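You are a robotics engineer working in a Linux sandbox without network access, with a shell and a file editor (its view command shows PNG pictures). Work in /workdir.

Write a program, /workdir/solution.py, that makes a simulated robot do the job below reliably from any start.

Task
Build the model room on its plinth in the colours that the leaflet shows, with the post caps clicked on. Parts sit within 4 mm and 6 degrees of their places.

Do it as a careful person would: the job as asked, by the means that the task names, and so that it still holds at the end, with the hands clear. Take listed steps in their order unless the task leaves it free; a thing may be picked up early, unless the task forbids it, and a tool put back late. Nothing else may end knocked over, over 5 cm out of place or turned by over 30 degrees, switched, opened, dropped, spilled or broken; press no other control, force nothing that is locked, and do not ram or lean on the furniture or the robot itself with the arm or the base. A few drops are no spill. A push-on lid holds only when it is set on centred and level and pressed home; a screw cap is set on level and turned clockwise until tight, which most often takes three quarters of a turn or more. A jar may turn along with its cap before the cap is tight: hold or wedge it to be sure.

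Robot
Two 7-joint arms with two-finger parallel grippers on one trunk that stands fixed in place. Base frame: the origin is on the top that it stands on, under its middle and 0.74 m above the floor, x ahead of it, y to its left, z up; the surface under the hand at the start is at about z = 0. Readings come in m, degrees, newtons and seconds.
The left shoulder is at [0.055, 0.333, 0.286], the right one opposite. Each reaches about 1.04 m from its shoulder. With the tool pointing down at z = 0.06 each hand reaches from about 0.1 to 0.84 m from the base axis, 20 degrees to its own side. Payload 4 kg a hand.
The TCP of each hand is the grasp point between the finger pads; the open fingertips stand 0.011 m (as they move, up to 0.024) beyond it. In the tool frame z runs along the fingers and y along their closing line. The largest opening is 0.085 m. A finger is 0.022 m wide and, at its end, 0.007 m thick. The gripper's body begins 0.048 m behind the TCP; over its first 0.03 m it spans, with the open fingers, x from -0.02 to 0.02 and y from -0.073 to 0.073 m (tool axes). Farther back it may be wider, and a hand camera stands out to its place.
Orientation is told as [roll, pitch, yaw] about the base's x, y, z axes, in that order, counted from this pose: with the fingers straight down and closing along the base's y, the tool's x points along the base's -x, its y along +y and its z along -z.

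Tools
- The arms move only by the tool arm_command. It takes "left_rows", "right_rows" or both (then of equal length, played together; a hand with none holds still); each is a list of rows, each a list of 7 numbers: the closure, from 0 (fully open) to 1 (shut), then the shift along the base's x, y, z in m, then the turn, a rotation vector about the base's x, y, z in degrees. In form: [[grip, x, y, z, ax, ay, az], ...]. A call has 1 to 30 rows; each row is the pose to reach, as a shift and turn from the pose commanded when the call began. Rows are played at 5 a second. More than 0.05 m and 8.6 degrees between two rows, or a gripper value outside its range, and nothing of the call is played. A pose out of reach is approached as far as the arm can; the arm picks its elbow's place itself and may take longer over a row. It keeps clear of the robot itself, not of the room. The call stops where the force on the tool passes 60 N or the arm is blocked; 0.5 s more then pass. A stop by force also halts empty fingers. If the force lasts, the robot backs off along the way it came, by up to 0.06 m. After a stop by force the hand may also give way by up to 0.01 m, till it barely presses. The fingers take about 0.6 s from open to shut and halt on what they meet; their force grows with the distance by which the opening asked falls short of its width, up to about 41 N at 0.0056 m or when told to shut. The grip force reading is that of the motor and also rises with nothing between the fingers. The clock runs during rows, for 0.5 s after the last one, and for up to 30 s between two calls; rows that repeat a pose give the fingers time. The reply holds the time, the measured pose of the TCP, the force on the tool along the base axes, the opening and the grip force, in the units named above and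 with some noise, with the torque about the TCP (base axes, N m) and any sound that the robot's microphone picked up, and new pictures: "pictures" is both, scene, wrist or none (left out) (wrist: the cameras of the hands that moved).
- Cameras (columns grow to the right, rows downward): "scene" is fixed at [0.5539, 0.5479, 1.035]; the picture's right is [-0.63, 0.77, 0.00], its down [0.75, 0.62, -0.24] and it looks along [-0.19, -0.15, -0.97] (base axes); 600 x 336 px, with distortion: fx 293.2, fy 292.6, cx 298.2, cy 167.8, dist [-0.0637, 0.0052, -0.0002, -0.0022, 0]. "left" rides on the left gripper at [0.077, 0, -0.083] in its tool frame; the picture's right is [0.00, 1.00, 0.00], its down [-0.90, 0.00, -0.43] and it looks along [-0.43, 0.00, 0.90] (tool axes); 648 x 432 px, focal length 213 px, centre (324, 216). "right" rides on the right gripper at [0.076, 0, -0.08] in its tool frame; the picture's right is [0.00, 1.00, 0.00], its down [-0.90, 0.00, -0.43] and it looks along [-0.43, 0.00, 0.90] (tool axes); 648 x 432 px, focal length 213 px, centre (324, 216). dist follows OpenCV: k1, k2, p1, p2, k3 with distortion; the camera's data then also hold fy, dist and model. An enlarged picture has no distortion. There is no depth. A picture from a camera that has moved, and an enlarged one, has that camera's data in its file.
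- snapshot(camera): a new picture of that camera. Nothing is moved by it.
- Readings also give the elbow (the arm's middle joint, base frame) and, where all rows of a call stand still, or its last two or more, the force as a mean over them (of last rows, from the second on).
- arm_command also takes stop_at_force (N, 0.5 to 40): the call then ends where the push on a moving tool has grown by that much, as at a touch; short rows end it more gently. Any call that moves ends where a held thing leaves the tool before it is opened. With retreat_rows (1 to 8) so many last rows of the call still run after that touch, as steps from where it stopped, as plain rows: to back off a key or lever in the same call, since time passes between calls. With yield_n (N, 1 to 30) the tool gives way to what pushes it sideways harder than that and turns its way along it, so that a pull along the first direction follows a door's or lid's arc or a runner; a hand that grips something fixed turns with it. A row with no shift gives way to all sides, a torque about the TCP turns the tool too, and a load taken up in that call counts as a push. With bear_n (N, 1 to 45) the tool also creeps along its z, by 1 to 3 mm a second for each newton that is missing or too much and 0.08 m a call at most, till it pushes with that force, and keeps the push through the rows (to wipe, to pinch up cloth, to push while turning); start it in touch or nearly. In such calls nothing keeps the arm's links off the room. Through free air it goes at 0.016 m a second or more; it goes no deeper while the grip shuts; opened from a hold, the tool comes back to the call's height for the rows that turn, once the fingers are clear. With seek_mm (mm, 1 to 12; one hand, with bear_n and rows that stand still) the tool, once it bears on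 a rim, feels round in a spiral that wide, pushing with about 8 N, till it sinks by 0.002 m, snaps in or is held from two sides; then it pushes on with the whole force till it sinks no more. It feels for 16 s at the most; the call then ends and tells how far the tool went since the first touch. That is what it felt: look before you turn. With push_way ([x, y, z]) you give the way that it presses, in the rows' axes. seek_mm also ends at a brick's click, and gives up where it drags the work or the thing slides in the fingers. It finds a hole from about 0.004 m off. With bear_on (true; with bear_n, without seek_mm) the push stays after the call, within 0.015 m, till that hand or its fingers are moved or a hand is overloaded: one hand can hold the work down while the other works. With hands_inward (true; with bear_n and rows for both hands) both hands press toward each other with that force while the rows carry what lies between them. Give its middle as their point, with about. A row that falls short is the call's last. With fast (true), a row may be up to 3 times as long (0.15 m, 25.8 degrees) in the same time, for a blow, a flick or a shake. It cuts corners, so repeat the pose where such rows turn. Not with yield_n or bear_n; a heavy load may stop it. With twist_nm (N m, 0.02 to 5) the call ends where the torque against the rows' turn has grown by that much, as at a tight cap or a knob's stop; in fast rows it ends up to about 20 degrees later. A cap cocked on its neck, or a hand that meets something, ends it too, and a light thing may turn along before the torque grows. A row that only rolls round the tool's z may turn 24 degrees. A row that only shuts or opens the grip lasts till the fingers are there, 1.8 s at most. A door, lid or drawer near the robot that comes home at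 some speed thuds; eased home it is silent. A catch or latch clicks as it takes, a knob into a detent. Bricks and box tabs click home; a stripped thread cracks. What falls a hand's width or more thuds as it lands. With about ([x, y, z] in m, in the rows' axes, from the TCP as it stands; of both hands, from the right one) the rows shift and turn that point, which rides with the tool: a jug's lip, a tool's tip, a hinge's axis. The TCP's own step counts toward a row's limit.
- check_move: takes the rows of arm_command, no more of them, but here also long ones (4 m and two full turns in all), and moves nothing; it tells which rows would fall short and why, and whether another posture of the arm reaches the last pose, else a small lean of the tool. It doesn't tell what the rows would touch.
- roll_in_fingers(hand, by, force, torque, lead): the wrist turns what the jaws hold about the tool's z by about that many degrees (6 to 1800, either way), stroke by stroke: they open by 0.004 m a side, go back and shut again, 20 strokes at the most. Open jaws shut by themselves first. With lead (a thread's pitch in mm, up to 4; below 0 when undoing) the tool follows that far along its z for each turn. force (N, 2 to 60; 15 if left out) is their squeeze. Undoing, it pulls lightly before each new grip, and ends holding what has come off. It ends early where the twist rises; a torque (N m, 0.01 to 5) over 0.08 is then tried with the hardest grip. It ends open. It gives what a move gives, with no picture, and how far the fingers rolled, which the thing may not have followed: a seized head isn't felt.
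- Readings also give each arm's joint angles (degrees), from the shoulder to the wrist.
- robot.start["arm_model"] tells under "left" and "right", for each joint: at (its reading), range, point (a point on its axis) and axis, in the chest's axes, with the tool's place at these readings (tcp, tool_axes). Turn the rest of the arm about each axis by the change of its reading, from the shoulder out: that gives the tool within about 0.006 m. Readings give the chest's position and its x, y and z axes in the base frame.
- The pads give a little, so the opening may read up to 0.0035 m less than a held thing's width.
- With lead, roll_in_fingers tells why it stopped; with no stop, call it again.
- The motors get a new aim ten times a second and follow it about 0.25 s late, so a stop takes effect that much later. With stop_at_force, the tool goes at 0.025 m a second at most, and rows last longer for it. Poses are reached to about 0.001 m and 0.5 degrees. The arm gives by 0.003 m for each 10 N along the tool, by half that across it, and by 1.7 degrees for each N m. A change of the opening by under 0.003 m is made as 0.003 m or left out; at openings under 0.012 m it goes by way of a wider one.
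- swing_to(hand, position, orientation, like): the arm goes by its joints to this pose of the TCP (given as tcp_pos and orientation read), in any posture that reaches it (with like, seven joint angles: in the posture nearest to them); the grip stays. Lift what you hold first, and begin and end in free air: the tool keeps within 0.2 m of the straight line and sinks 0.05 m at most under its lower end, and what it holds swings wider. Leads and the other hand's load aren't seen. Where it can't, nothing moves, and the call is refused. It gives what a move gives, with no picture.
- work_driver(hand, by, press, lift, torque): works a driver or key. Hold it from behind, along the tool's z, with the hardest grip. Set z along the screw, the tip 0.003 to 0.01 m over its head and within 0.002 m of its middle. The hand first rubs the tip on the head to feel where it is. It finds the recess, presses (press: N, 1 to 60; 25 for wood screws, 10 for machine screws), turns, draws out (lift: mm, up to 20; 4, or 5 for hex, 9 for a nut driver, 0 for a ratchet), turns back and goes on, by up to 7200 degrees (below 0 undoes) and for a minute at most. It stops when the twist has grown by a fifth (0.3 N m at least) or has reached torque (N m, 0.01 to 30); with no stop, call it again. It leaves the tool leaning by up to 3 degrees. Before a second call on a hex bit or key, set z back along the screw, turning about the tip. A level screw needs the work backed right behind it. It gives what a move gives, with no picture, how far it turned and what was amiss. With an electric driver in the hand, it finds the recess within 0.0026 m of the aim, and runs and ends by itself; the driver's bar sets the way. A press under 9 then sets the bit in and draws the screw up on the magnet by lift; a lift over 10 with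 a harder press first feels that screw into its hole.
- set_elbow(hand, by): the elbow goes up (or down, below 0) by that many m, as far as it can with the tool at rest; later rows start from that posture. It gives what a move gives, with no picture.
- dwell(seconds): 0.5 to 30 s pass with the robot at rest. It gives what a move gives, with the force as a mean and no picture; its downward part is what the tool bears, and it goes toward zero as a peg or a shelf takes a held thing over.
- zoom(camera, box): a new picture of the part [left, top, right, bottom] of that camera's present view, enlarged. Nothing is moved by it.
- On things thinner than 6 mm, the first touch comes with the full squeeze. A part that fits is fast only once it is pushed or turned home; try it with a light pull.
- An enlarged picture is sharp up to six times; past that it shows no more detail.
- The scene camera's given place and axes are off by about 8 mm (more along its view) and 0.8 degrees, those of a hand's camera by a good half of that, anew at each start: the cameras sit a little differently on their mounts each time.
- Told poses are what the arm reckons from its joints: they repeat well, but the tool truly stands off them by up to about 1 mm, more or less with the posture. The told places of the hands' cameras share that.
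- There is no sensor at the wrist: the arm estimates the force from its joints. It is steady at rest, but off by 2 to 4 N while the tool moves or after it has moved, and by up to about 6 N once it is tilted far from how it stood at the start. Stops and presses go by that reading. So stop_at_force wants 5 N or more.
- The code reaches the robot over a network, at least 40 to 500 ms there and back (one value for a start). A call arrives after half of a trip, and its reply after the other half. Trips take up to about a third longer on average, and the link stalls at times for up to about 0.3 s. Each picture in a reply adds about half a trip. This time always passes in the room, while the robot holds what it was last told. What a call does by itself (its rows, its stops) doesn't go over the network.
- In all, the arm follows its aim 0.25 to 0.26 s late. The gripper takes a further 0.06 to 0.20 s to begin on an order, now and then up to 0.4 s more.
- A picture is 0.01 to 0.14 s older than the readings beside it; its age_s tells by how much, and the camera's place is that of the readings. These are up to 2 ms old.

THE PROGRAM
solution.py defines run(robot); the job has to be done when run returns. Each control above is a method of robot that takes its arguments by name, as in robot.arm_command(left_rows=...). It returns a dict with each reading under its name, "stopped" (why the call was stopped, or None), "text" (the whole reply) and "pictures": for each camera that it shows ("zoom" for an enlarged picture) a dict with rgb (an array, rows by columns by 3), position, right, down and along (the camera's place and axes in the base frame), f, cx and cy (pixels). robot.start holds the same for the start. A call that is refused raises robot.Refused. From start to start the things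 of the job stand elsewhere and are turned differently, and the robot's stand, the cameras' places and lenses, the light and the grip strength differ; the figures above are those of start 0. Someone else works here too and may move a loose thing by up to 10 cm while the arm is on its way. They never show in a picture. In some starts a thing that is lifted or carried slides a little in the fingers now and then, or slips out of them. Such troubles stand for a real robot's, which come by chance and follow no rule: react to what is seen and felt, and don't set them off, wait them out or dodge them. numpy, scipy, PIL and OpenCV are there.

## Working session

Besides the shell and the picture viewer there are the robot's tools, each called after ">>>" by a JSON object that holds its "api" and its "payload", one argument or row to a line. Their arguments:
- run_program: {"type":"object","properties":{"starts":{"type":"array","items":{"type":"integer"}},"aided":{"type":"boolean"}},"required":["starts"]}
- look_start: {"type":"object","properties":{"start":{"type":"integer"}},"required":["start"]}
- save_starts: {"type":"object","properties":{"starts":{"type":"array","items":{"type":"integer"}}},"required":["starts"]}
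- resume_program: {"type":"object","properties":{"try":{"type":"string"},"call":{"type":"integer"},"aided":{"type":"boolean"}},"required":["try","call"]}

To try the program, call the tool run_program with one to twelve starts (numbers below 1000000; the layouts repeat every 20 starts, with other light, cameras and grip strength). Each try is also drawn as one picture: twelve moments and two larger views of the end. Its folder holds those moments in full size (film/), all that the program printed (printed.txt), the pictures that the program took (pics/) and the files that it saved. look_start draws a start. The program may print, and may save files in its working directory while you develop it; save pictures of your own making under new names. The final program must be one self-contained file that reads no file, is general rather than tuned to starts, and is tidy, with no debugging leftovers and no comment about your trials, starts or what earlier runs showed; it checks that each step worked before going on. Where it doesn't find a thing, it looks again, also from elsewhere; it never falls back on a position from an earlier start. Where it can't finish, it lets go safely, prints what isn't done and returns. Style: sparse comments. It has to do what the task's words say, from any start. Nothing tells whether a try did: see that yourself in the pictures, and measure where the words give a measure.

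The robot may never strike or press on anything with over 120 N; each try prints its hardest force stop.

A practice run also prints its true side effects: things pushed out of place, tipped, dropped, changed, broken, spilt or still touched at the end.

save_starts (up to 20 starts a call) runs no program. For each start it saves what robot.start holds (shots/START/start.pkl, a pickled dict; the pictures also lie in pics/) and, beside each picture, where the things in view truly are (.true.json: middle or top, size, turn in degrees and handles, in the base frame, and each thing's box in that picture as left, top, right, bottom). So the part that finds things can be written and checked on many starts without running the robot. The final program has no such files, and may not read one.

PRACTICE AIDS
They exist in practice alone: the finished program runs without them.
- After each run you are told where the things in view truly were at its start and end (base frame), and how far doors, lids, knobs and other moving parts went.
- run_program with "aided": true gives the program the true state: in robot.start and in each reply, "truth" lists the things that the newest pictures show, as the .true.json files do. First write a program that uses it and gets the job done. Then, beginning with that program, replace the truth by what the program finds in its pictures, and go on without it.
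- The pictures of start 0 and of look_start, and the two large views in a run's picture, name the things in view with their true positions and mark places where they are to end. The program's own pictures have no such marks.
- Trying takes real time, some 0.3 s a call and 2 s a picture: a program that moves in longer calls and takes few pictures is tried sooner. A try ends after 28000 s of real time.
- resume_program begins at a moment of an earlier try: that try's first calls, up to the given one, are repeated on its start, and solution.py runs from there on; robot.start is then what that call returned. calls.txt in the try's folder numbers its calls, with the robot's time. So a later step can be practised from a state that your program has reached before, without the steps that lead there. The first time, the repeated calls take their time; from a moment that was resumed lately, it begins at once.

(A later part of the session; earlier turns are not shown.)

```bash
cd /workdir && cat dev/src/p7_build.py
```

```text
# ---------------------------------------------------------------- building

ASIDES = [frame(np.array([x, y, 0]) * MM, turn(Z, yaw)) for x, y, yaw in (
    (0, 0, 0), (0, 0, 0), (0, 0.8, 0), (0, -0.8, 0), (0.8, 0, 0), (-0.8, 0, 0), (0, 0, 0.6), (0, 0, -0.6))]


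def posts_of(target):
    """The names of the posts that a part at this place of the plinth goes between or onto."""
    return [name for name, shape, T in STEPS if shape is POST and np.linalg.norm((T - target)[:2, 3]) < 0.08]


def entry_height(shape, target):
    """How far over its seat a part first meets what it goes into."""
    if shape is POST:
        return TENON
    return POST_TOP + (shape is CAP) * PEG.size[2] + shape.size[2] / 2 - target[2, 3]


Thing = collections.namedtuple('Thing', 'shape pose')


class Builder(Bench):
    def __init__(self, robot):
        super().__init__(robot)
        self.shunned, self.grasped, self.lost, self.lent, self.released = [], None, None, None, None
        self.tops = {name: np.r_[T[:2, 3], POST_TOP] for name, shape, T in STEPS if shape is POST}

    def seat(self, shape, target):
        """Where a part ends and where it enters, with the posts standing as they were seen."""
        seat = self.plinth @ target
        entry = shifted(seat, entry_height(shape, target) * Z)
        if shape is not POST:
            tops = [apply(self.plinth, self.tops[name]) for name in posts_of(target)]
            entry[:2, 3] = np.mean(tops, 0)[:2]
            if shape is CAP:
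                seat[:2, 3] = entry[:2, 3]
            else:
                entry[:3, :3] = turn(Z, (heading(tops[1] - tops[0]) - heading(seat[:3, 0]) + 90) % 180 - 90) @ seat[:3, :3]
        return seat, entry

    def best_setting(self, shape, target, tool, width):
        """Cost, flip and height of release for putting a part in its place with the tool at this pose on it."""
        seat = self.seat(shape, target)[0]
        room, best = self.room().around(seat[:3, 3]), (np.inf, None, 0)
        for flip in shape.flips[::2 if shape is CAP else 1]:
            T = seat @ flip @ tool
            if T[2, 2] < -0.6 and abs(T[2, 1]) < 0.2:
                for early in (0, 0.008, 0.016, 0.024, 0.034) if shape.size[0] > 0.1 else (0,):
                    if early / 0.02 < best[0]:
                        cost = room.strain(self.arm, shifted(T, early * Z), width + 8 * MM, rises=(0, 0.015, 0.04, 0.07))
                        best = min(best, (cost + early / 0.02, flip, early), key=lambda option: option[0])
        return best

    def locate(self, shape):
        """A loose part of this shape, freshly seen from close by; one that got lost on the way comes first."""
        for again in range(4):
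            tried = []
            known = [fit for fit in self.loose + self.leads
                     if fit.shape is shape or (fit.shape.colour == shape.colour and fit.quality < 0.7)]
            known.sort(key=lambda fit: np.interp(apart(fit.pose, self.plinth[:3, 3]), (0.1, 0.14, 0.38, 0.6), (-1, 0, 0, 0.8)) - fit.quality)
            for place in [self.lost] * (self.lost is not None) + [fit.pose[:3, 3] for fit in known]:
                if len(tried) < 4 and all(np.linalg.norm((place - p)[:2]) > 0.06 for p in tried):
                    tried.append(place)
                    self.inspect(place, LOOKOUT + 0.07 * (again % 2))
                    self.lost = None
                    near = [thing for thing in self.loose
                            if thing.shape is shape and thing.quality > 0.65 and apart(thing.pose, place) < 0.08]
                    if near:
                        return max(near, key=lambda thing: thing.quality - 3 * apart(thing.pose, place))
            if not any(thing.shape is shape and thing.quality > 0.65 for thing in self.loose) or again:
                self.sweep()
        raise Trouble(f'no {shape.colour} {shape.kind} was found')

    def drag(self, T, shift, force):
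        """Presses with the shut fingers at this pose and slides what lies under them."""
        arm = self.arm
        arm.opening = 0.0
        self.travel(shifted(T, 0.018 * Z))
        if arm.touch(shifted(T, -0.008 * Z)):
            arm.move(arm.aim, shifted(arm.aim, shift), step=0.005, bear_n=force, push_way=[0, 0, -1])
        arm.move(shifted(arm.aim, 0.04 * Z), step=0.01)

    def pull_plinth(self):
        """Slides the plinth outward where it stands too near the arm to be worked on."""
        clutter = self.clutter()
        for _ in range(4):
            shift, room = choose_shift(self.arm, self.plinth, clutter, self.loose), self.room()
            if np.linalg.norm(shift) < 0.016:
                return
            spots = [self.plinth[:3, 3] + DECK * Z + ahead * unit(shift) for ahead in (0.075, 0.06, 0.04)]
            cost, T = cheapest((cost + 0.3 * i, T) for i, spot in enumerate(spots) for cost, T in [choose_touch(self.arm, room, spot)])
            if cost == np.inf:
                raise Trouble('the plinth is out of reach')
            self.drag(T, shift, 20)
            self.plinth = shifted(self.plinth, shift)
            self.find_plinth()

    def pick(self, thing, pose, grip, opening, spread=None):
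        """Closes the fingers on a part, after a last look at it."""
        arm, shape = self.arm, thing.shape
        T = pose @ grip.tool
        way = approach(T)
        overlap = (apply(pose, shape.skin) @ way).max() - (apply(T, arm.skin(opening)[0]) @ way).min()
        rise = overlap + 0.012
        arm.opening = opening
        self.travel(shifted(T, rise * way))
        view = self.look(outline(shape, pose, 0.012))
        if spread is None:
            upright = np.abs(pose[2, :3]) > 0.7
            spread = leeway(np.where(upright, 0.5, 4), np.where(upright & (shape is not CAP), 3, 0.3))
        fit = Fit(shape, pose, [view], spread, self.screens(thing) + PLINTH.boxes.at(self.plinth), (6, 4) + FINE)
        if fit.count > 15 and (fit.quality < 0.4 or gap(fit.pose, pose)[0] > 2 * spread[:3].max()):
            raise Trouble(f'the {shape.kind} is not where it was')
        T = fit.pose @ grip.tool
        arm.reach(shifted(T, rise * way))
        self.shunned.append(T)
        if not arm.feel(T, 7) and gap(arm.pose, T)[0] > np.clip(overlap - 4 * MM, 2 * MM, 8 * MM):
            arm.move(shifted(arm.aim, rise * way))
            raise Trouble(f'the fingers met something beside the {shape.kind}')
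        if abs(arm.grip() - grip.width + 1 * MM) > 3 * MM:
            arm.open(opening)
            arm.move(shifted(arm.aim, rise * way))
            raise Trouble(f'the fingers did not close on the {shape.kind}')
        self.shunned.pop()
        self.grasped = inv(arm.pose) @ fit.pose
        self.held = shape, self.grasped

    def meeting(self, roll=0):
        """The helper's pose when a part changes hands: level, and pointing at the working arm's side."""
        side = np.sign(self.arm.shoulder[1])
        return frame((self.arm.shoulder[0] + 0.32, 0.1 * side, 0.28), turn(Y, roll) @ axes(-side * X, side * Y))

    def best_handover(self, shape, tool, width):
        """Cost, helper's pose and helper's grip for passing on a part that is held with the tool at this pose on it."""
        options, width_there = [], shape.size[1] + 0.03
        for roll in range(-135, 136, 45):
            H = self.meeting(roll)
            hand = Room((finger_boxes(width_there) + palm_boxes(width_there) + self.helper.rigid).at(H))
            for grip in helper_grips(shape) if self.helper.ease(H) > 5 else ():
                T = H @ inv(grip) @ tool
                if T[2, 2] < -0.6:
                    options.append((hand.strain(self.arm, T, width + 0.016), H, grip))
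        return cheapest(options)

    def hand_over(self):
        """Passes the part to the helper, which turns it upright."""
        arm, helper, shape = self.arm, self.helper, self.held[0]
        cost, H, grip = (*self.best_handover(shape, inv(self.held[1]), arm.width), None)[:3]
        if cost == np.inf:
            raise Trouble(f'the {shape.kind} cannot be passed on')
        helper.opening = shape.size[1] + 0.03
        self.travel(H @ frame(-0.08 * Z), helper)
        self.travel(H @ inv(grip) @ inv(self.held[1]))
        self.measure_hold([self.look(outline(shape, arm.pose @ self.held[1], 0.014))])
        H = arm.pose @ self.held[1] @ grip
        helper.reach(H @ frame(-0.04 * Z))
        helper.feel(H, 7)
        if abs(helper.grip() - shape.size[1] + 1 * MM) > 3 * MM:
            helper.open(WIDE_OPEN / 2 + 0.01)
            raise Trouble(f'the other hand did not get the {shape.kind}')
        self.lent, self.held = (shape, inv(helper.pose) @ arm.pose @ self.held[1]), None
        arm.open(arm.width + 0.014)
        arm.reach(shifted(arm.aim, 0.08 * approach(arm.aim)), step=0.02)

    def take_back(self, target):
        helper, (shape, hold) = self.helper, self.lent
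        helper.reach(self.meeting())
        self.other_hand = helper.front() + helper.rigid.at(helper.pose)
        thing = Thing(shape, helper.pose @ hold)
        plan = self.plan_grip(thing, lambda grip: self.best_setting(shape, target, grip.tool, grip.width)[0])
        if not plan:
            raise Trouble(f'the {shape.kind} cannot be taken back')
        self.pick(thing, *plan[1:], leeway((4, 2, 6), (1, 4, 2)) if shape is not POST else leeway((4, 2, 6), (1, 4, 1)))
        helper.open(helper.width + 0.02)

    def withdraw_helper(self):
        helper = self.helper
        self.lent, self.other_hand = None, Boxes()
        if helper.aim[2, 2] > -0.5:
            helper.open(helper.width + 0.02)
            helper.move(helper.aim @ frame(-0.09 * Z), step=0.02)
            self.park(helper)

    def best_rest(self, tool, width):
        """Cost and tool pose for setting a cap down on the plinth's floor: nearly upright, or else squarely on its side."""
        room, options = self.room().around(self.plinth[:3, 3]), []
        cap, fingers = apply(inv(tool), CAP.skin), self.arm.skin(width)[0]
        for yaw, pitch, spot in itertools.product(range(0, 360, 30), range(-66, 67, 4), (0.015, 0.04)):
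            R = tool_down(yaw, pitch)
            tilt = angle(R @ tool[2, :3], Z)
            if tilt < 32 or 85 < tilt < 91:
                place = apply(self.plinth, np.array([spot, -spot, DECK])) - R @ inv(tool)[:3, 3] * (1, 1, 0)
                height = max(0.5 * MM - (cap @ R[2]).min(), 2 * MM - (fingers @ R[2]).min())
                options.append(((tilt / 20) ** 2 if tilt < 32 else 9, frame(place + height * Z, R)))
        best = np.inf, None
        for cost, T in sorted(options, key=lambda option: option[0]):
            if cost < best[0]:
                best = cheapest([best, (cost + room.strain(self.arm, T, width + 8 * MM), T)])
        return best

    def set_down(self):
        arm = self.arm
        cost, T = self.best_rest(inv(self.held[1]), arm.width)
        if cost == np.inf:
            raise Trouble('the cap cannot be set down')
        self.travel(shifted(T, 0.02 * Z))
        arm.feel(T, 7)
        self.lost = (arm.pose @ self.held[1])[:3, 3]
        self.let_go()

    def measure_hold(self, views, height=None):
        """Finds how the part sits in the fingers now; it may have slid or swivelled. A touch tells its height."""
        shape, tool = self.held[0], self.arm.pose
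        pose, closing = tool @ self.grasped, np.abs(self.grasped[1, :3]) > 0.7
        if height is not None:
            pose[2, 3] = height
        upright = np.abs(pose[2, :3]) > 0.7
        spread = leeway(np.where(closing, 1, np.where(upright, 3 if height is None else 0.3, 1)), np.where(closing, 5, 0.4))
        if shape is RAIL:
            views = [view.ignoring(apply(self.plinth, PLINTH_LINES)) for view in views]
        fits = []
        for slides, swivels, enough in (((0, -4, 5, 11), (0, -6, 6, -14, 14), 0.65),
                                        ((0, 8, 16), (0, -10, 10, -22, 22, -32, 32, -44, 44), 0.42)):
            for slid, swivel in itertools.product(slides if height is None else (0,), swivels):
                start = shifted(turned(pose, turn(tool[:3, 1], swivel), self.arm.tip() - 0.008 * tool[:3, 2]), -slid * MM * Z)
                fits.append(Fit(shape, start, views, spread, self.structure() + self.other_hand, (4,) + FINE))
            fit = max(fits, key=lambda fit: fit.match - np.dot(gap(fit.pose, pose), (6, 0.004)))
            if fit.match > (0.88 if shape.kind in PANELS else enough):
                self.held = shape, inv(tool) @ fit.pose
                return fit
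        raise Askew(f'the {shape.kind} has shifted too far in the fingers')

    def measure_pegs(self, names, views, held=Boxes()):
        """Finds the tops of the posts, which may lean in their sockets."""
        for name in names:
            guess = self.plinth @ frame(self.tops[name])
            fit = Fit(PEG, guess, views, leeway((2, 2, 0.1), 0.01), self.screens(name) + held, (4,) + FINE)
            if fit.score > 0.55 and fit.count > 20:
                self.tops[name] = apply(inv(self.plinth), fit.pose[:3, 3])

    def measure_all(self, target, detail, height=None):
        """Looks at the held part and its place together; False if the plinth is not where it was."""
        shape, hold = self.held
        whole = np.vstack([outline(shape, self.arm.pose @ hold, 0.014), outline(PLINTH, self.plinth, 0)])
        views = [self.look(whole), self.look(detail)]
        self.measure_hold(views, height)
        held = shape.boxes.at(self.arm.pose @ self.held[1]).grown(0.5 * MM)
        if not self.track_plinth(views, held=held):
            return False
        if shape is not POST:
            self.measure_pegs(posts_of(target), views, held)
        return True

    def tool_poses(self, target, flip):
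        """The tool with the held part at its seat and at its entry."""
        return [T @ flip @ inv(self.held[1]) for T in self.seat(self.held[0], target)]

    def line_up(self, target, flip):
        """Holds the part over its entry, going by pictures that show both."""
        arm, shape = self.arm, self.held[0]
        for look in range(6):
            hover = ((0.028 if shape is CAP else 0.02) + 0.025 * (look == 0 and shape.size[0] > 0.1)) * Z
            self.travel(shifted(self.tool_poses(target, flip)[1], hover))
            seen = [outline(shape, T, 0.014) for T in (arm.pose @ self.held[1], self.seat(shape, target)[1])]
            if not self.measure_all(target, np.vstack(seen)):
                self.find_plinth()
                continue
            goal = shifted(self.tool_poses(target, flip)[1], hover)
            if hover[2] < 0.03 and apart(goal, arm.pose[:3, 3]) < 3 * MM and gap(goal, arm.pose)[1] < 2.5:
                return
        raise Trouble(f'the {shape.kind} could not be lined up')

    def plant(self, target, flip):
        """Stands the post beside its socket, where it can be measured best, and feels it in from there."""
        arm = self.arm
        entry = self.tool_poses(target, flip)[1]
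        beside = shifted(entry, -4 * MM * unit(entry[:3, 0] * (1, 1, 0)))
        arm.reach(shifted(beside, 0.014 * Z))
        if not arm.touch(shifted(beside, -0.024 * Z)):
            return False
        rim, foot = arm.pose[2, 3], self.plinth @ shifted(target, (DECK + 0.01 - target[2, 3]) * Z)
        if not self.measure_all(target, outline(CAP, foot, 0.012), target[2, 3] + TENON):
            return False
        entry = self.tool_poses(target, flip)[1]
        arm.move(shifted(arm.aim, 0.009 * Z), shifted(entry, 0.006 * Z), shifted(entry, 0.002 * Z), step=0.004)
        arm.seek()
        return rim - arm.pose[2, 3] > 0.009

    def slide_in(self, target, flip, early):
        """Lowers a panel or rail down the grooves; False if it catches."""
        seat, entry = self.tool_poses(target, flip)
        total = entry[2, 3] - seat[2, 3]
        depths = np.r_[-0.016, -0.011, 0.005, 0.011, 0.017, np.arange(0.032, total - early - 0.01, 0.02)]
        depths = np.r_[depths, total - (early or np.arange(0.006, -0.012, -0.004))]
        poses = [blend(entry, seat, np.clip(depth / total, 0, 1)) for depth in depths]
        poses = [shifted(T, (entry[2, 3] - depth - T[2, 3]) * Z) for T, depth in zip(poses, depths)]
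        self.arm.reach(poses[0])
        self.arm.sink(poses[1:])
        return self.arm.pose[2, 3] - seat[2, 3] < early + 0.014

    def set_on(self, target, flip):
        """Lowers a cap onto its peg; False if it stands on top of the peg or meets nothing."""
        seat, entry = self.tool_poses(target, flip)
        self.arm.reach(shifted(entry, 0.016 * Z))
        heights = np.r_[0.019, np.arange(0.008, -0.012, -0.003)]
        return not self.arm.sink([shifted(seat, height * Z) for height in heights]) and self.arm.pose[2, 3] < seat[2, 3] + 5 * MM

    def let_go(self):
        arm = self.arm
        arm.open(arm.width + 9 * MM)
        self.held = None
        arm.move(shifted(arm.aim, 0.045 * approach(arm.aim)), step=0.015)

    def put(self, target):
        """Lowers the held part into its place and lets go; tells whether it was let go before it was home."""
        arm, shape = self.arm, self.held[0]
        for aside in ASIDES:
            cost, flip, early = self.best_setting(shape, target, inv(self.held[1]), arm.width)
            if cost == np.inf:
                raise Trouble(f'the hand has no room to put the {shape.kind} in')
            self.line_up(target, flip)
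            flip = flip @ aside
            if self.plant(target, flip) if shape is POST else (
                    self.set_on(target, flip) if shape is CAP else self.slide_in(target, flip, early)):
                self.let_go()
                return early > 0
            arm.move(shifted(arm.aim, (self.tool_poses(target, flip)[1][2, 3] + 0.02 - arm.aim[2, 3]) * Z), step=0.008)
        raise Trouble(f'the {shape.kind} would not go in')

    def survey(self):
        """Views of the model from three sides."""
        region = np.vstack([outline(PLINTH, shifted(self.plinth, z * Z), 0) for z in (0, 0.16)])
        views = self.circle(self.plinth[:3, 3], region)
        if not self.track_plinth(views):
            self.find_plinth()
            views = self.circle(self.plinth[:3, 3], None)
        return views

    def find_in_place(self, name, shape, target, views):
        """The part's pose on the plinth, if it is at its place or straight over it."""
        seat, screens = self.plinth @ target, self.screens(name) + PLINTH.boxes.at(self.plinth)
        if shape is CAP:
            heights = (0, 0.005)
        else:
            heights = (0, 0.008) if shape is POST else np.arange(0, 0.05, 0.008)
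        fits = [Fit(shape, shifted(seat, h * Z), views, leeway((2, 2, 4), 3), screens, (5,) + FINE) for h in heights]
        fit = max(fits, key=lambda fit: fit.quality - 3 * gap(fit.pose, seat)[0])
        pose = inv(self.plinth) @ fit.pose
        off, tilt = np.linalg.norm((pose - target)[:2, 3]), angle(pose[:3, 2], Z)
        if fit.quality > 0.55 and off < (6 if shape is CAP else 3) * MM and tilt < 12:
            return pose
        if shape is POST:
            peg = Fit(PEG, self.plinth @ frame(self.tops[name]), views, leeway((2, 2, 1), 0.01), screens, (4,) + FINE)
            if peg.score > 0.7 and peg.count > 30 and abs(peg.pose[2, 3] - POST_TOP) < 2 * MM:
                return target
        return None

    def press_home(self, shape, target, pose):
        """Pushes a part down with the shut fingers; tells how much too high it is then."""
        arm = self.arm
        home, top = (apply(self.plinth @ T, shape.size / 2 * Z) for T in (target, pose))
        cost, T = choose_touch(arm, self.room().around(home), home)
        if cost == np.inf:
            raise Trouble(f'the hand has no room to press the {shape.kind} home')
        T = shifted(T, (top - home) * (1, 1, 0))
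        arm.opening = 0.0
        self.travel(shifted(T, (top[2] - home[2] + 0.014) * Z))
        if not arm.touch(shifted(T, -0.007 * Z)):
            raise Trouble(f'the fingers did not meet the {shape.kind}')
        if shape is CAP and arm.tip()[2] - home[2] > 5 * MM:
            return arm.tip()[2] - home[2]
        return arm.press(50 if shape is CAP else 12, home) - home[2]

    def plan_grip(self, thing, afterwards):
        return choose_grip(self.arm, self.room(thing).around(thing.pose[:3, 3]), thing.shape, thing.pose, afterwards, self.shunned)

    def take_up(self, shape, target):
        """Lifts a loose part: so that it can go straight to its place, or else so that it can be turned."""
        def straight(grip):
            return self.best_setting(shape, target, grip.tool, grip.width)[0]

        def turning(grip):
            return (self.best_rest(grip.tool, grip.width) if shape is CAP else self.best_handover(shape, grip.tool, grip.width))[0]

        thing = self.locate(shape)
        plan = self.plan_grip(thing, straight) or self.plan_grip(thing, turning)
        if not plan:
            raise Trouble(f'the hand has no room to take the {shape.kind}')
        self.pick(thing, *plan[1:])
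        self.loose.remove(thing)
        self.arm.move(shifted(self.arm.aim, 0.028 * Z), step=0.01)

    def fetch(self, shape, target):
        """Ends with a part in the hand, held so that it can be put in its place."""
        for _ in range(4):
            if self.helper.holding:
                self.take_back(target)
                self.withdraw_helper()
            if not self.held:
                self.take_up(shape, target)
            if self.best_setting(shape, target, inv(self.held[1]), self.arm.width)[0] < np.inf:
                return
            self.set_down() if shape is CAP else self.hand_over()
        raise Trouble(f'the {shape.kind} could not be turned')

    def settle(self, name, shape, target, early):
        """Checks a part that was let go, and pushes it home where it needs that."""
        views = self.survey()
        pose = self.find_in_place(name, shape, target, views)
        if pose is None:
            self.released = None
            raise Trouble(f'the {shape.kind} is not in its place')
        if shape is CAP or (shape is not POST and (early or pose[2, 3] - target[2, 3] > 1.5 * MM)):
            proud = self.press_home(shape, target, pose)
            if shape is CAP and proud < 2.5 * MM and not self.link.clicks:
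                self.press_home(shape, target, target)
            if proud > 2.5 * MM and not (shape is CAP and self.link.clicks):
                self.released = None
                raise Trouble(f'the {shape.kind} does not go home')
        self.built[name] = shape, target
        if shape is not CAP:
            self.measure_pegs([post for post in self.tops if post in self.built], views)

    def do(self, name, shape, target):
        if self.released is None:
            self.fetch(shape, target)
            self.link.clicks = 0
            self.released = self.put(target)
            self.lost = apply(self.plinth, target[:3, 3])
        self.settle(name, shape, target, self.released)
        self.released = self.lost = None

    def put_aside(self, arm):
        """Lays what the hand holds on a bare patch of table."""
        spots = level_grid(self.plinth[:3, 3], 0.46, 0.02, 0).reshape(-1, 3)
        spots = np.array([p for p in spots if 0.27 < self.arm.radius(p) < 0.62 and 0.27 < arm.radius(p) < 0.7])
        space = np.minimum(cKDTree(self.clutter()).query(spots)[0], PLINTH.boxes.at(self.plinth).distance(spots))
        spot = spots[np.argmax(np.minimum(space, 0.13) - 0.05 * np.linalg.norm(spots - arm.aim[:3, 3], axis=1))]
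        T = frame(spot + 0.03 * Z, tool_down(arm.azimuth(spot) + 180))
        self.travel(shifted(T, 0.29 * Z), arm)
        arm.reach(shifted(T, 0.14 * Z))
        arm.touch(T)
        arm.open(WIDE_OPEN)
        self.held, self.lent, self.lost, self.other_hand = None, None, spot, Boxes()
        arm.reach(shifted(T, 0.2 * Z))

    def recover(self, afresh):
        """After a trouble: notes where a dropped part may be and lifts the hands clear; afresh, it empties them too."""
        arm, helper = self.arm, self.helper
        if self.held and not arm.holding:
            self.lost, self.held = arm.pose[:3, 3], None
        if self.lent and not helper.holding and not self.held:
            self.lost = helper.pose[:3, 3]
        if self.held or not helper.holding:
            self.withdraw_helper()
        if not self.held:
            arm.open(arm.width + 9 * MM)
        arm.move(shifted(arm.aim, np.clip(LOOKOUT - arm.aim[2, 3], 0.03 * (arm.aim[2, 3] < 0.36), 1) * Z), step=0.02)
        if afresh and helper.holding:
            self.park(arm)
            self.put_aside(helper)
            self.park(helper)
        elif afresh and self.held:
            self.put_aside(arm)

    def persist(self, name, step, attempts):
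        """Tries a step until it works; False if it never does."""
        trouble = None
        for attempt in range(attempts):
            try:
                if trouble:
                    self.recover(isinstance(trouble, Askew) or attempt % 3 == 0)
                step()
                return True
            except Trouble as fresh:
                trouble = fresh
                print(f'{name}: {trouble}')
        return False

    def check(self):
        """Looks the model over, rights caps that lean, and forgets what is not in its place."""
        for last in (False, False, True):
            views = self.survey()
            poses = {name: self.find_in_place(name, shape, target, views) if shape.kind in ('wall', 'cap') else target
                     for name, (shape, target) in self.built.items()}
            leaning = [name for name, pose in poses.items()
                       if pose is not None and self.built[name][0] is CAP and gap(pose, self.built[name][1])[0] > 3 * MM]
            if last or not leaning:
                self.built = {name: part for name, part in self.built.items() if poses[name] is not None}
                return
            for name in leaning:
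                self.press_home(*self.built[name], poses[name])

    def leave(self):
        if self.held or self.helper.holding:
            self.recover(True)
        for arm in (self.helper, self.arm):
            self.park(arm)


def run(robot):
    job = Builder(robot)
    if job.persist('looking round', job.set_up, 3):
        job.persist('plinth', job.pull_plinth, 2)
        for step in STEPS:
            if not job.persist(step[0], functools.partial(job.do, *step), 9):
                break
        job.persist('last check', job.check, 2)
    job.persist('hands', job.leave, 3)
    missing = [name for name, _, _ in STEPS if name not in job.built]
    print('Not done: ' + ', '.join(missing) if missing else 'The model room is built.')
```

```bash
cd /workdir && cat dev/src/p6_job.py dev/src/p5_plan.py
```

```text
# ---------------------------------------------------------------- looking round the table

LOOKOUT = 0.205
BORDER = Boxes.spans((-95, 95, 61, 95, 0, 22), (-95, -61, -95, 95, 0, 22), (87, 95, -95, 95, 0, 22), (-95, 95, -95, -87, 0, 22))
ON_TABLE = leeway((25, 25, 0.4), (0.05, 0.05, 8))
FINE = (3, 2, 1.2, 1.2)


def outline(shape, pose, margin):
    return Boxes((0, 0, 0), shape.size / 2 + margin).at(pose).corners()[0]


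def level_grid(middle, reach, step, height):
    ticks = np.arange(-reach, reach, step)
    return np.stack(np.meshgrid(ticks + middle[0], ticks + middle[1], [height]), -1)[:, :, 0]


def levelled(pose):
    """The pose, turned so that its axis nearest to the vertical is vertical."""
    axis = pose[:3, np.abs(pose[2, :3]).argmax()]
    return turned(pose, swing(axis, Z * np.sign(axis[2])), pose[:3, 3])


class Bench:
    """The arms, and what is known of the plinth and the parts."""

    def __init__(self, robot):
        self.link = Link(robot)
        self.arm, self.helper = Arm(self.link, 'left'), Arm(self.link, 'right')
        self.plinth = None
        self.built, self.loose, self.leads = {}, [], []
        self.stands, self.other_hand, self.trays = Boxes(), Boxes(), ()
        self.held, self.sweeps, self.overview = None, 0, []

    def look(self, points=None, arm=None):
        arm = arm or self.arm
        if points is None:
            picture = self.link.call('snapshot', camera=arm.side)['pictures'][arm.side]
        else:
            picture = self.link.call('zoom', camera=arm.side, box=arm.camera.frame_box(arm.pose, points))['pictures']['zoom']
        return View(picture, arm.camera, arm.front())

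    def structure(self, without=None):
        return sum((shape.boxes.at(self.plinth @ T) for name, (shape, T) in self.built.items() if name != without), Boxes())

    def screens(self, without=None):
        """All known things but the plinth and one loose or built part."""
        return sum((thing.shape.boxes.at(thing.pose) for thing in self.loose if thing is not without),
                   self.structure(without) + self.other_hand)

    def room(self, without=None):
        boxes = self.stands
        for arm in (self.arm, self.helper):
            boxes += sum((Boxes(arm.shoulder * (1, 1, 0.5), (0.06, 0.025, 0.2), turn(Z, a)) for a in range(0, 180, 45)), Boxes())
        if self.plinth is not None:
            boxes += PLINTH.boxes.at(self.plinth) + self.screens(without)
        return Room(boxes, self.trays)

    def travel(self, goal, arm=None):
        """Up, across at the lowest clear height, and down to the goal."""
        arm = arm or self.arm
        start, winding = arm.aim, arm.winding(arm.aim, goal)
        distance, degrees = gap(start, goal)
        if distance < 0.012 and degrees < 6:
            return arm.reach(goal)
        points = np.vstack([skin[::2] for skin in arm.skin(max(arm.opening, arm.width))])
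        if self.held and arm is self.arm:
            part = apply(self.held[1], self.held[0].skin)
            points = np.vstack([points, part, part - 0.015 * goal[2, :3]])
        height, room = max(start[2, 3], goal[2, 3]), self.room()
        route = arm.route(*(shifted(T, (height - T[2, 3]) * Z) for T in (start, goal)), winding)
        lift, floor = 0.0, 0.08 if np.linalg.norm((start - goal)[:2, 3]) > 0.06 else 0.03
        for T in route:
            low = apply(T, points)
            low = low[low[:, 2] < min(low[:, 2].min() + 0.15, 0.2)]
            while len(low) and lift < 0.3 and (low[:, 2].min() + lift < floor or room.distance(low + lift * Z) < 0.012):
                lift += 0.01
        route = [shifted(T, lift * Z) for T in route]
        arm.move(shifted(start, (height + lift - start[2, 3]) * Z), *route, goal)
        if np.any(np.greater(gap(arm.pose, goal), (5 * MM, 3))):
            raise Trouble(f'the {arm.side} hand did not get where it was sent')
        arm.raise_elbow()

    def vantage(self, place, yaw, height=LOOKOUT):
        """The hand over the place, or as near to that as it can be; at yaw 0 the camera is on the far side."""
        arm = self.arm
        out = arm.azimuth(place)
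        p = arm.shoulder * (1, 1, 0) + np.clip(arm.radius(place), 0.22, 0.64) * bearing(out) + height * Z
        return frame(p, tool_down(out + 180 + yaw))

    def circle(self, place, points, yaws=(-115, 0, 115), height=LOOKOUT):
        """Views of the points from several sides."""
        views, roll = [], self.arm.posture(self.arm.aim)[2]
        for yaw in sorted(yaws, reverse=roll < 0):
            self.travel(self.vantage(place, yaw, height))
            views.append(self.look(points))
        return views

    def park(self, arm):
        yaw = np.clip(-arm.posture(arm.aim)[2], -120, 120)
        self.travel(frame(arm.shoulder * (1, 1, 0) + (0.3, 0, 0.33), tool_down(180 + yaw)), arm)

    def spot_plinth(self):
        """A first idea of where the plinth is."""
        pictures, arms = self.link.robot.start['pictures'], (self.arm, self.helper)
        views = [View(pictures[arm.side], arm.camera, arm.front()) for arm in arms]
        views.append(View(pictures['scene'], Camera(pictures['scene'])))
        for out in (0, 30, -30, None):
            guesses = [guess for view in views for guess in plinth_guesses(view) if guess[0] > 0.64]
            if guesses:
                return max(guesses, key=lambda guess: guess[0])[1]
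            for arm in arms if out is not None else ():
                self.travel(frame(arm.shoulder * (1, 1, 0) + 0.34 * bearing(out) + 0.3 * Z, tool_down(out + 180)), arm)
            views = [self.look(arm=arm) for arm in arms]
        raise Trouble('the plinth is nowhere in sight')

    def set_up(self):
        """Picks the working arm, finds its camera's true place and colour cast on the plinth, and surveys the table."""
        place = self.spot_plinth()[:3, 3]
        self.arm, self.helper = sorted((self.arm, self.helper), key=lambda arm: arm.radius(place))
        self.park(self.helper)
        for _ in range(4):
            self.travel(self.vantage(place, np.clip(-self.arm.posture(self.arm.aim)[2], -90, 90), 0.27))
            guesses = plinth_guesses(self.look())
            if not guesses:
                continue
            place = guesses[0][1][:3, 3]
            views = self.circle(place, outline(PLINTH, guesses[0][1], 0.02), (-135, -45, 45, 135))
            fit = Fit(PLINTH, guesses[0][1], views, ON_TABLE, reach=(16, 12, 9, 7, 5) + FINE, camera=self.arm.camera)
            if fit.score > 0.75:
                break
            self.arm.camera.error = np.eye(4)
        else:
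            raise Trouble('the plinth could not be measured')
        self.plinth = fit.pose
        balance_on_plinth(views, self.plinth)
        self.sweep(views)

    def sweep(self, plinth_views=()):
        """Looks over the table, each time from other places, and notes where parts seem to be."""
        arm, centre = self.arm, self.plinth[:3, 3]
        span, outward = (54, 63, 45, 72)[self.sweeps % 4], 0.04 * (self.sweeps % 3)
        turns = np.linspace(-span, span, 7) * (1 if wrap(arm.azimuth(arm.aim[:3, 3]) - arm.azimuth(centre)) < 0 else -1)
        self.sweeps += 1
        self.overview = []
        for i, degrees in enumerate(turns):
            radius = max(arm.radius(centre), 0.25) + (0.09 + outward) * (i % 2 == self.sweeps % 2)
            self.travel(self.vantage(arm.shoulder + radius * bearing(arm.azimuth(centre) + degrees), 0, 0.26))
            self.overview.append(self.look())
        if plinth_views:
            self.plinth = Fit(PLINTH, self.plinth, plinth_views + self.overview, ON_TABLE, reach=FINE, camera=arm.camera).pose
        self.leads = [fit for fit in self.detect(self.overview, centre, 0.5)
                      if fit.quality > 0.25 and 0.09 < arm.radius(fit.pose[:3, 3]) < 0.8 and fit.pose[0, 3] > 0]
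        for lead in self.leads:
            if lead.quality > 0.75 and all(gap(lead.pose, thing.pose)[0] > 0.02 for thing in self.loose):
                self.loose.append(lead)

    def clutter(self):
        """Points round the plinth where the last sweep did not show bare table, or where a part lies."""
        cells, plinth = level_grid(self.plinth[:3, 3], 0.52, 4 * MM, 0), PLINTH.boxes.at(self.plinth)
        taken = share_seen(self.overview, 'table', cells, self.screens() + plinth) < 0.3
        cells = cells[ndimage.binary_opening(taken, np.ones((3, 3)))]
        parts = [apply(thing.pose, thing.shape.skin) * (1, 1, 0) for thing in self.loose]
        points = np.vstack([cells[plinth.distance(cells) > 0.012], *parts])
        return points[plinth.distance(points) > 5 * MM]

    def detect(self, views, centre, radius, hints=()):
        """Fits for all that looks like a loose part, best first."""
        known = self.structure()
        shapes = [shape for shape in PARTS if shape is GREY or any(shape is s and name not in self.built for name, s, _ in STEPS)]
        hull = Hull(views, {shape.colour for shape in shapes}, centre, radius, BORDER.at(self.plinth) + known)
        known += PLINTH.boxes.at(self.plinth)
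        things = candidates(hull, shapes) + [[(hint.shape, hint.pose)] for hint in hints if hint.shape in shapes]
        fits = sorted((best_fit(guesses, views, known) for guesses in things), key=lambda fit: -fit.quality)
        kept = []
        for fit in fits:
            taken = sum((other.shape.boxes.at(other.pose) for other in kept), known)
            clearance = taken.distance(apply(fit.pose, fit.shape.skin))
            separate = np.mean(clearance < 1 * MM) < 0.45 and np.mean(clearance < -1.5 * MM) < 0.12
            twin = fit.shape.kind in PANELS and any(other.shape is fit.shape and gap(other.pose, fit.pose)[0] < 0.1 for other in kept)
            if separate and not twin and (fit.shape is not CAP or taken.distance(fit.pose[None, :3, 3]) > 3 * MM):
                kept.append(fit)
        return kept

    def inspect(self, place, height=LOOKOUT):
        """A close look at the parts round a place."""
        region = np.array([(x, y, z) for x in (-0.11, 0.11) for y in (-0.11, 0.11) for z in (0, 0.1)]) + place * (1, 1, 0)
        views = self.circle(place, region, height=height)
        self.track_plinth(views, needed=False)
        hints = [thing for thing in self.loose + self.leads if apart(thing.pose, place) < 0.1]
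        found = [fit for fit in self.detect(views, place, 0.17, hints) if fit.quality > 0.4]
        self.leads = [lead for lead in self.leads if apart(lead.pose, place) > 0.05]
        self.loose = [thing for thing in self.loose if thing not in hints
                      and all(gap(thing.pose, fit.pose)[0] > 0.02 for fit in found)] + found
        for i, thing in enumerate(self.loose):
            if thing in found:
                self.loose[i] = self.refine(thing, views)
        self.loose = [thing for thing in self.loose if thing.quality > (0.7 if thing.shape is CAP else 0.55) or thing.shape is GREY]
        for thing in self.loose:
            if thing.shape is POST and thing.pose[2, 2] > 0.99 and self.stands.distance(thing.pose[None, :3, 3]) > 0.07:
                self.stands += Boxes.spans((-19, 19, -19, 19, -90, -64)).at(thing.pose)
        cells = level_grid(place, 0.1, 2 * MM, TRAY)
        tray = ndimage.uniform_filter(share_seen(views, 'tray', cells, self.screens()), 3) > 0.6
        self.trays = cells[ndimage.binary_opening(tray, np.ones((4, 4)))][:, :2]

    def refine(self, thing, views):
        """The part's pose with its neighbours taken into account; level, if that fits as well."""
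        screens, shape = self.screens(thing) + PLINTH.boxes.at(self.plinth), thing.shape
        guesses = cap_guesses(thing.pose[:3, 3]) if shape is CAP else [thing.pose]
        free = max((Fit(shape, T, views, leeway(8, 15), screens) for T in guesses),
                   key=lambda fit: fit.quality - angle(fit.pose[:3, 2], Z) / 1000)
        flat = frame(free.pose[:3, 3]) if shape is CAP else levelled(free.pose)
        level = Fit(shape, flat, views, leeway(5, np.where(np.abs(flat[2, :3]) > 0.9, 5, 0.05)), screens, (5,) + FINE)
        return level if level.quality > free.quality - (0.025 if shape is CAP else 0.18) else free

    def track_plinth(self, views, needed=True, held=Boxes()):
        """Follows the plinth, which is loose; True if it is where it was thought to be."""
        fit = Fit(PLINTH, self.plinth, views, ON_TABLE, self.screens() + held, (7, 5) + FINE)
        if fit.score > 0.5 and fit.count > 60:
            if needed or gap(fit.pose, self.plinth)[0] > 2 * MM:
                self.plinth = fit.pose
            return True
        return False

    def find_plinth(self):
        """Looks for a plinth that has moved, with what stands on it."""
        was = self.plinth
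        near = sorted(itertools.product((0, -0.025, 0.025), (0, -0.025, 0.025), (0, -16, 16, -32, 32)), key=np.linalg.norm)
        for yaw, height in ((0, 0.3), (90, 0.33), (-90, 0.33)):
            self.travel(self.vantage(was[:3, 3], yaw, height))
            view = self.look()
            held = self.held[0].boxes.at(self.arm.pose @ self.held[1]) if self.held else Boxes()
            seeds = [was] + [T @ frame(R=turn(Z, a)) for _, T in plinth_guesses(view)[:5] for a in range(0, 360, 90)]
            for x, y, degrees in near:
                for seed in (T for T in seeds if gap(T, was)[0] < 0.25):
                    guess = shifted(seed, (x, y, 0)) @ frame(R=turn(Z, degrees))
                    for reach in ((14, 10, 7, 5, 3), (5,) + FINE):
                        fit = Fit(PLINTH, guess, [view], ON_TABLE, self.structure().at(guess @ inv(was)) + held, reach)
                        guess = fit.pose
                    if fit.score > 0.7 and fit.count > 100 and self.corner_fits(fit.pose, [view], held):
                        self.plinth = fit.pose
                        return
        raise Trouble('the plinth was not found again')

    def corner_fits(self, pose, views, held):
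        """Whether the plinth shows its wide borders where this pose has them, not a quarter turn on."""
        poses = [pose @ frame(R=turn(Z, a)) for a in range(0, 360, 90)]
        scores = [Fit(PLINTH, T, views, ON_TABLE, self.structure().at(T @ inv(self.plinth)) + held, FINE).score for T in poses]
        return np.argmax(scores) == 0


# ---------------------------------------------------------------- choosing how to hold a part

TRAY = 9.5 * MM  # with its ribs


def cheapest(options):
    return min(options, key=lambda option: option[0], default=(np.inf, None))


class Room:
    """What a hand has to keep clear of: boxes, the table, and patches of tray near the work."""

    def __init__(self, boxes, trays=()):
        self.boxes = boxes
        self.trays = cKDTree(trays) if len(trays) else None

    def around(self, point):
        room = Room(self.boxes.near(point, 0.4))
        room.trays = self.trays
        return room

    def height(self, points):
        above = points[:, 2].copy()
        low = above < TRAY + 4 * MM
        if self.trays and low.any():
            above[low] -= TRAY * (self.trays.query(points[low, :2])[0] < 2.5 * MM)
        return above.min()

    def distance(self, points, limit=0.03):
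        low, high = points.min(0) - limit, points.max(0) + limit
        extent = np.einsum('nij,nj->ni', np.abs(self.boxes.R), self.boxes.half)
        least = limit
        for i in np.flatnonzero(np.all((self.boxes.centre + extent > low) & (self.boxes.centre - extent < high), 1)):
            near = points[np.all(np.abs(points - self.boxes.centre[i]) < extent[i] + least, 1)]
            if len(near):
                least = min(least, Boxes(self.boxes.centre[i], self.boxes.half[i], self.boxes.R[i]).distance(near).min())
        return least

    def strain(self, arm, T, opening, way=Z, rises=(0, 0.02, 0.05)):
        """The cost of bringing the hand to this pose along the way; infinite where it cannot be there."""
        ease = arm.ease(T)
        if ease < 1:
            return np.inf
        fingers, body = (apply(T, points) for points in arm.skin(opening))
        if self.height(fingers) < 1.2 * MM or body[:, 2].min() < 12 * MM:
            return np.inf
        slack = 1.0
        for rise in rises:
            slack = min(slack, 2 * (self.distance(fingers + rise * way) - 1.2 * MM), self.distance(body + rise * way) - 5 * MM)
            if slack < 0:
                return np.inf
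        ease = min(ease, arm.ease(shifted(T, 0.1 * way)))
        if ease < 1:
            return np.inf
        return (2 * np.exp(-slack / (4 * MM)) + 2 * np.exp(-ease / 6) + 2 * ramp(body[:, 2].min(), 0.05, 0.012)
                + (angle(T[:3, 2], -Z) / 30) ** 2)


class Grip:
    def __init__(self, shape, R, spot, bite, width):
        self.width, self.across = width * MM, abs(R[2, 1]) > 0.5
        tip = fingertip(self.width)
        self.tool = frame(np.array(spot) * MM + (bite * MM - tip) * R[:, 2], R)
        pad = np.array([(x, self.width / 2 - 1.2 * MM, z) for x in np.arange(-10, 11, 2) * MM
                        for z in tip - np.arange(0.5, 37, 1) * MM])
        self.touch = np.count_nonzero(shape.boxes.distance(apply(self.tool, pad)) < 0)
        self.cost = 0.0


@functools.cache
def grips(shape):
    """Ways to hold the shape, best first; its flips give the others."""
    length, thickness, height = shape.size / MM
    pitches = [p * s for p in (0, 5, 10, 15, 20, 25, 32, 40, 48, 56) for s in (1, -1)][1:]
    steep = [p * s for p in range(65, 160, 10) for s in (1, -1)]
    if shape is CAP:
        ways = itertools.product(pitches + steep, [(0, 0, -2)], (7.5, 6, 4.5, 3, 1.5, 0, -1.5))
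    elif shape is POST:
        ways = itertools.product(pitches + steep[:8], [(0, 0, z) for z in (44, 20, 0)], (24, 16, 9, 5, 2))
    elif shape is RAIL:
        ways = itertools.product(pitches[:15], [(x, 0, 0) for x in (0, -15, 15, -30, 30)], (5, 3.5, 2, 0.5, -1, -2.5))
    else:
        spots = [(x, 0, height / 2 - 12) for x in (0, -12, 12, -25, 25, -45, 45)]
        ways = list(itertools.product(pitches + steep[:6], spots, (18, 11, 4, 0) if shape.kind == 'wall' else (13, 10, 4, 1, -2)))
        ways += itertools.product((150, 165, 180, 195, 210), [(0, 0, 12 - height / 2)], (10, 4))
    found = [Grip(shape, tool_down(0, pitch), spot, bite, thickness) for pitch, spot, bite in ways]
    if length > 100:
        ways = itertools.product((0, 180), pitches[:11], (0, -18, 18, -45, 45), (9, 6, 4.5, 3, 1.6, 0.5, -1.5, -3.3))
        found += [Grip(shape, turn(X, 90) @ tool_down(yaw, pitch), (x, 0, 0), bite, height) for yaw, pitch, x, bite in ways]
    for across in (False, True):
        family = [grip for grip in found if grip.across == across and grip.touch]
        for grip in family:
            share = grip.touch / max(other.touch for other in family)
            middle = grip.tool[:3, 3] + 0.012 * grip.tool[:3, 2]
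            lever = abs(middle[0]) / {'wall': 0.004, 'dado': 0.008}.get(shape.kind, 0.025)
            grip.cost = -3 * np.log(share) + lever + (shape is POST) * abs(middle[2] - 0.032) / 0.04
    return sorted((grip for grip in found if grip.touch > 8), key=lambda grip: grip.cost)


def helper_grips(shape):
    """Holds on an end of a part, with the part upright when the hand is level and its camera is underneath."""
    if shape is POST:
        grip = Grip(shape, axes(Y, X), (0, 0, -42), 10, 22)
    else:
        grip = Grip(shape, axes(Y, X), (-65, 0, 0), 36, shape.size[1] / MM)
    return [flip @ grip.tool for flip in shape.flips]


def approach(T):
    """The way out from a grip: as nearly upward as the pads allow."""
    return unit(Z - T[2, 1] * T[:3, 1])


def choose_touch(arm, room, point):
    """The cheapest (cost, tool pose) with the shut fingertips on the point."""
    leans = [np.eye(3)] + [turn(bearing(arm.azimuth(point) + side), by) for by in (12, 24) for side in range(0, 360, 90)]
    turns = [lean @ tool_down(yaw) for lean in leans for yaw in range(0, 360, 15)]
    options = [frame(point - fingertip(0) * R[:, 2], R) for R in turns]
    return cheapest((room.strain(arm, shifted(T, 6 * MM * Z), 0) + gap(T, arm.aim)[1] / 180 + angle(T[:3, 2], -Z) / 6, T)
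                    for T in options)


def choose_shift(arm, plinth, clutter, parts):
    """The shortest way for the plinth, clear of the clutter, to where the hand has room over the model and beside it."""
    places = apply(plinth, np.array([T[:3, 3] for _, _, T in STEPS[:5]]))
    middles = np.reshape([part.pose[:3, 3] * (1, 1, 0) for part in parts], (-1, 3))
    base = PLINTH.boxes.at(plinth)
    clutter = clutter[base.distance(clutter) < 0.21]

    def cost(shift):
        cramped = max(0, *(least - arm.radius(p + shift) for least, p in zip((0.225, 0.225, 0.225, 0.252, 0.252), places)))
        to_model = np.linalg.norm((middles[:, None] - places - shift)[..., :2], axis=2).min(1)
        crowded = np.maximum(0.08 - to_model, 0.042 - base.distance(middles - shift)).clip(0).sum()
        return 5 * cramped + 2 * crowded + np.linalg.norm(shift)

    options = [(cost(np.zeros(3)), np.zeros(3))]
    for degrees in range(-88, 89, 4):
        for shift in np.arange(0.01, 0.2, 0.004)[:, None] * bearing(arm.azimuth(plinth[:3, 3]) + degrees):
            if np.count_nonzero(base.distance(clutter - shift) < 5 * MM) > 2:
                break
            options.append((cost(shift), shift))
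    return cheapest(options)[1]


def choose_grip(arm, room, shape, pose, afterwards, shunned):
    """The cheapest (cost, pose of the part, grip, opening) for which afterwards(grip) has a finite cost too."""
    options = []
    for flip in shape.flips:
        for grip in grips(shape):
            T = pose @ flip @ grip.tool
            if T[2, 2] < -0.5 and abs(T[2, 1]) < 0.8:
                options.append((grip.cost + (np.degrees(np.arccos(min(1, -T[2, 2]))) / 30) ** 2, len(options), flip, grip, T))
    best, later = None, {}
    for bound, _, flip, grip, T in sorted(options):
        if best and bound >= best[0]:
            break
        if later.get(grip, 0) + bound >= (best[0] if best else np.inf):
            continue
        cost, opening = min((room.strain(arm, T, opening, approach(T)) + extra, opening) for extra, opening in (
            (0, min(grip.width + 16 * MM, WIDE_OPEN)), (1, grip.width + 8 * MM)))
        if cost == np.inf or room.height(apply(T, arm.skin(grip.width)[0])) < 1.2 * MM:
            continue
        if grip not in later:
            later[grip] = afterwards(grip)
        cost += grip.cost + later[grip] + sum(3.0 for S in shunned if np.all(np.less(gap(S, T), (12 * MM, 25))))
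        if cost < (best[0] if best else np.inf):
            best = cost, pose @ flip, grip, opening
    return best
```

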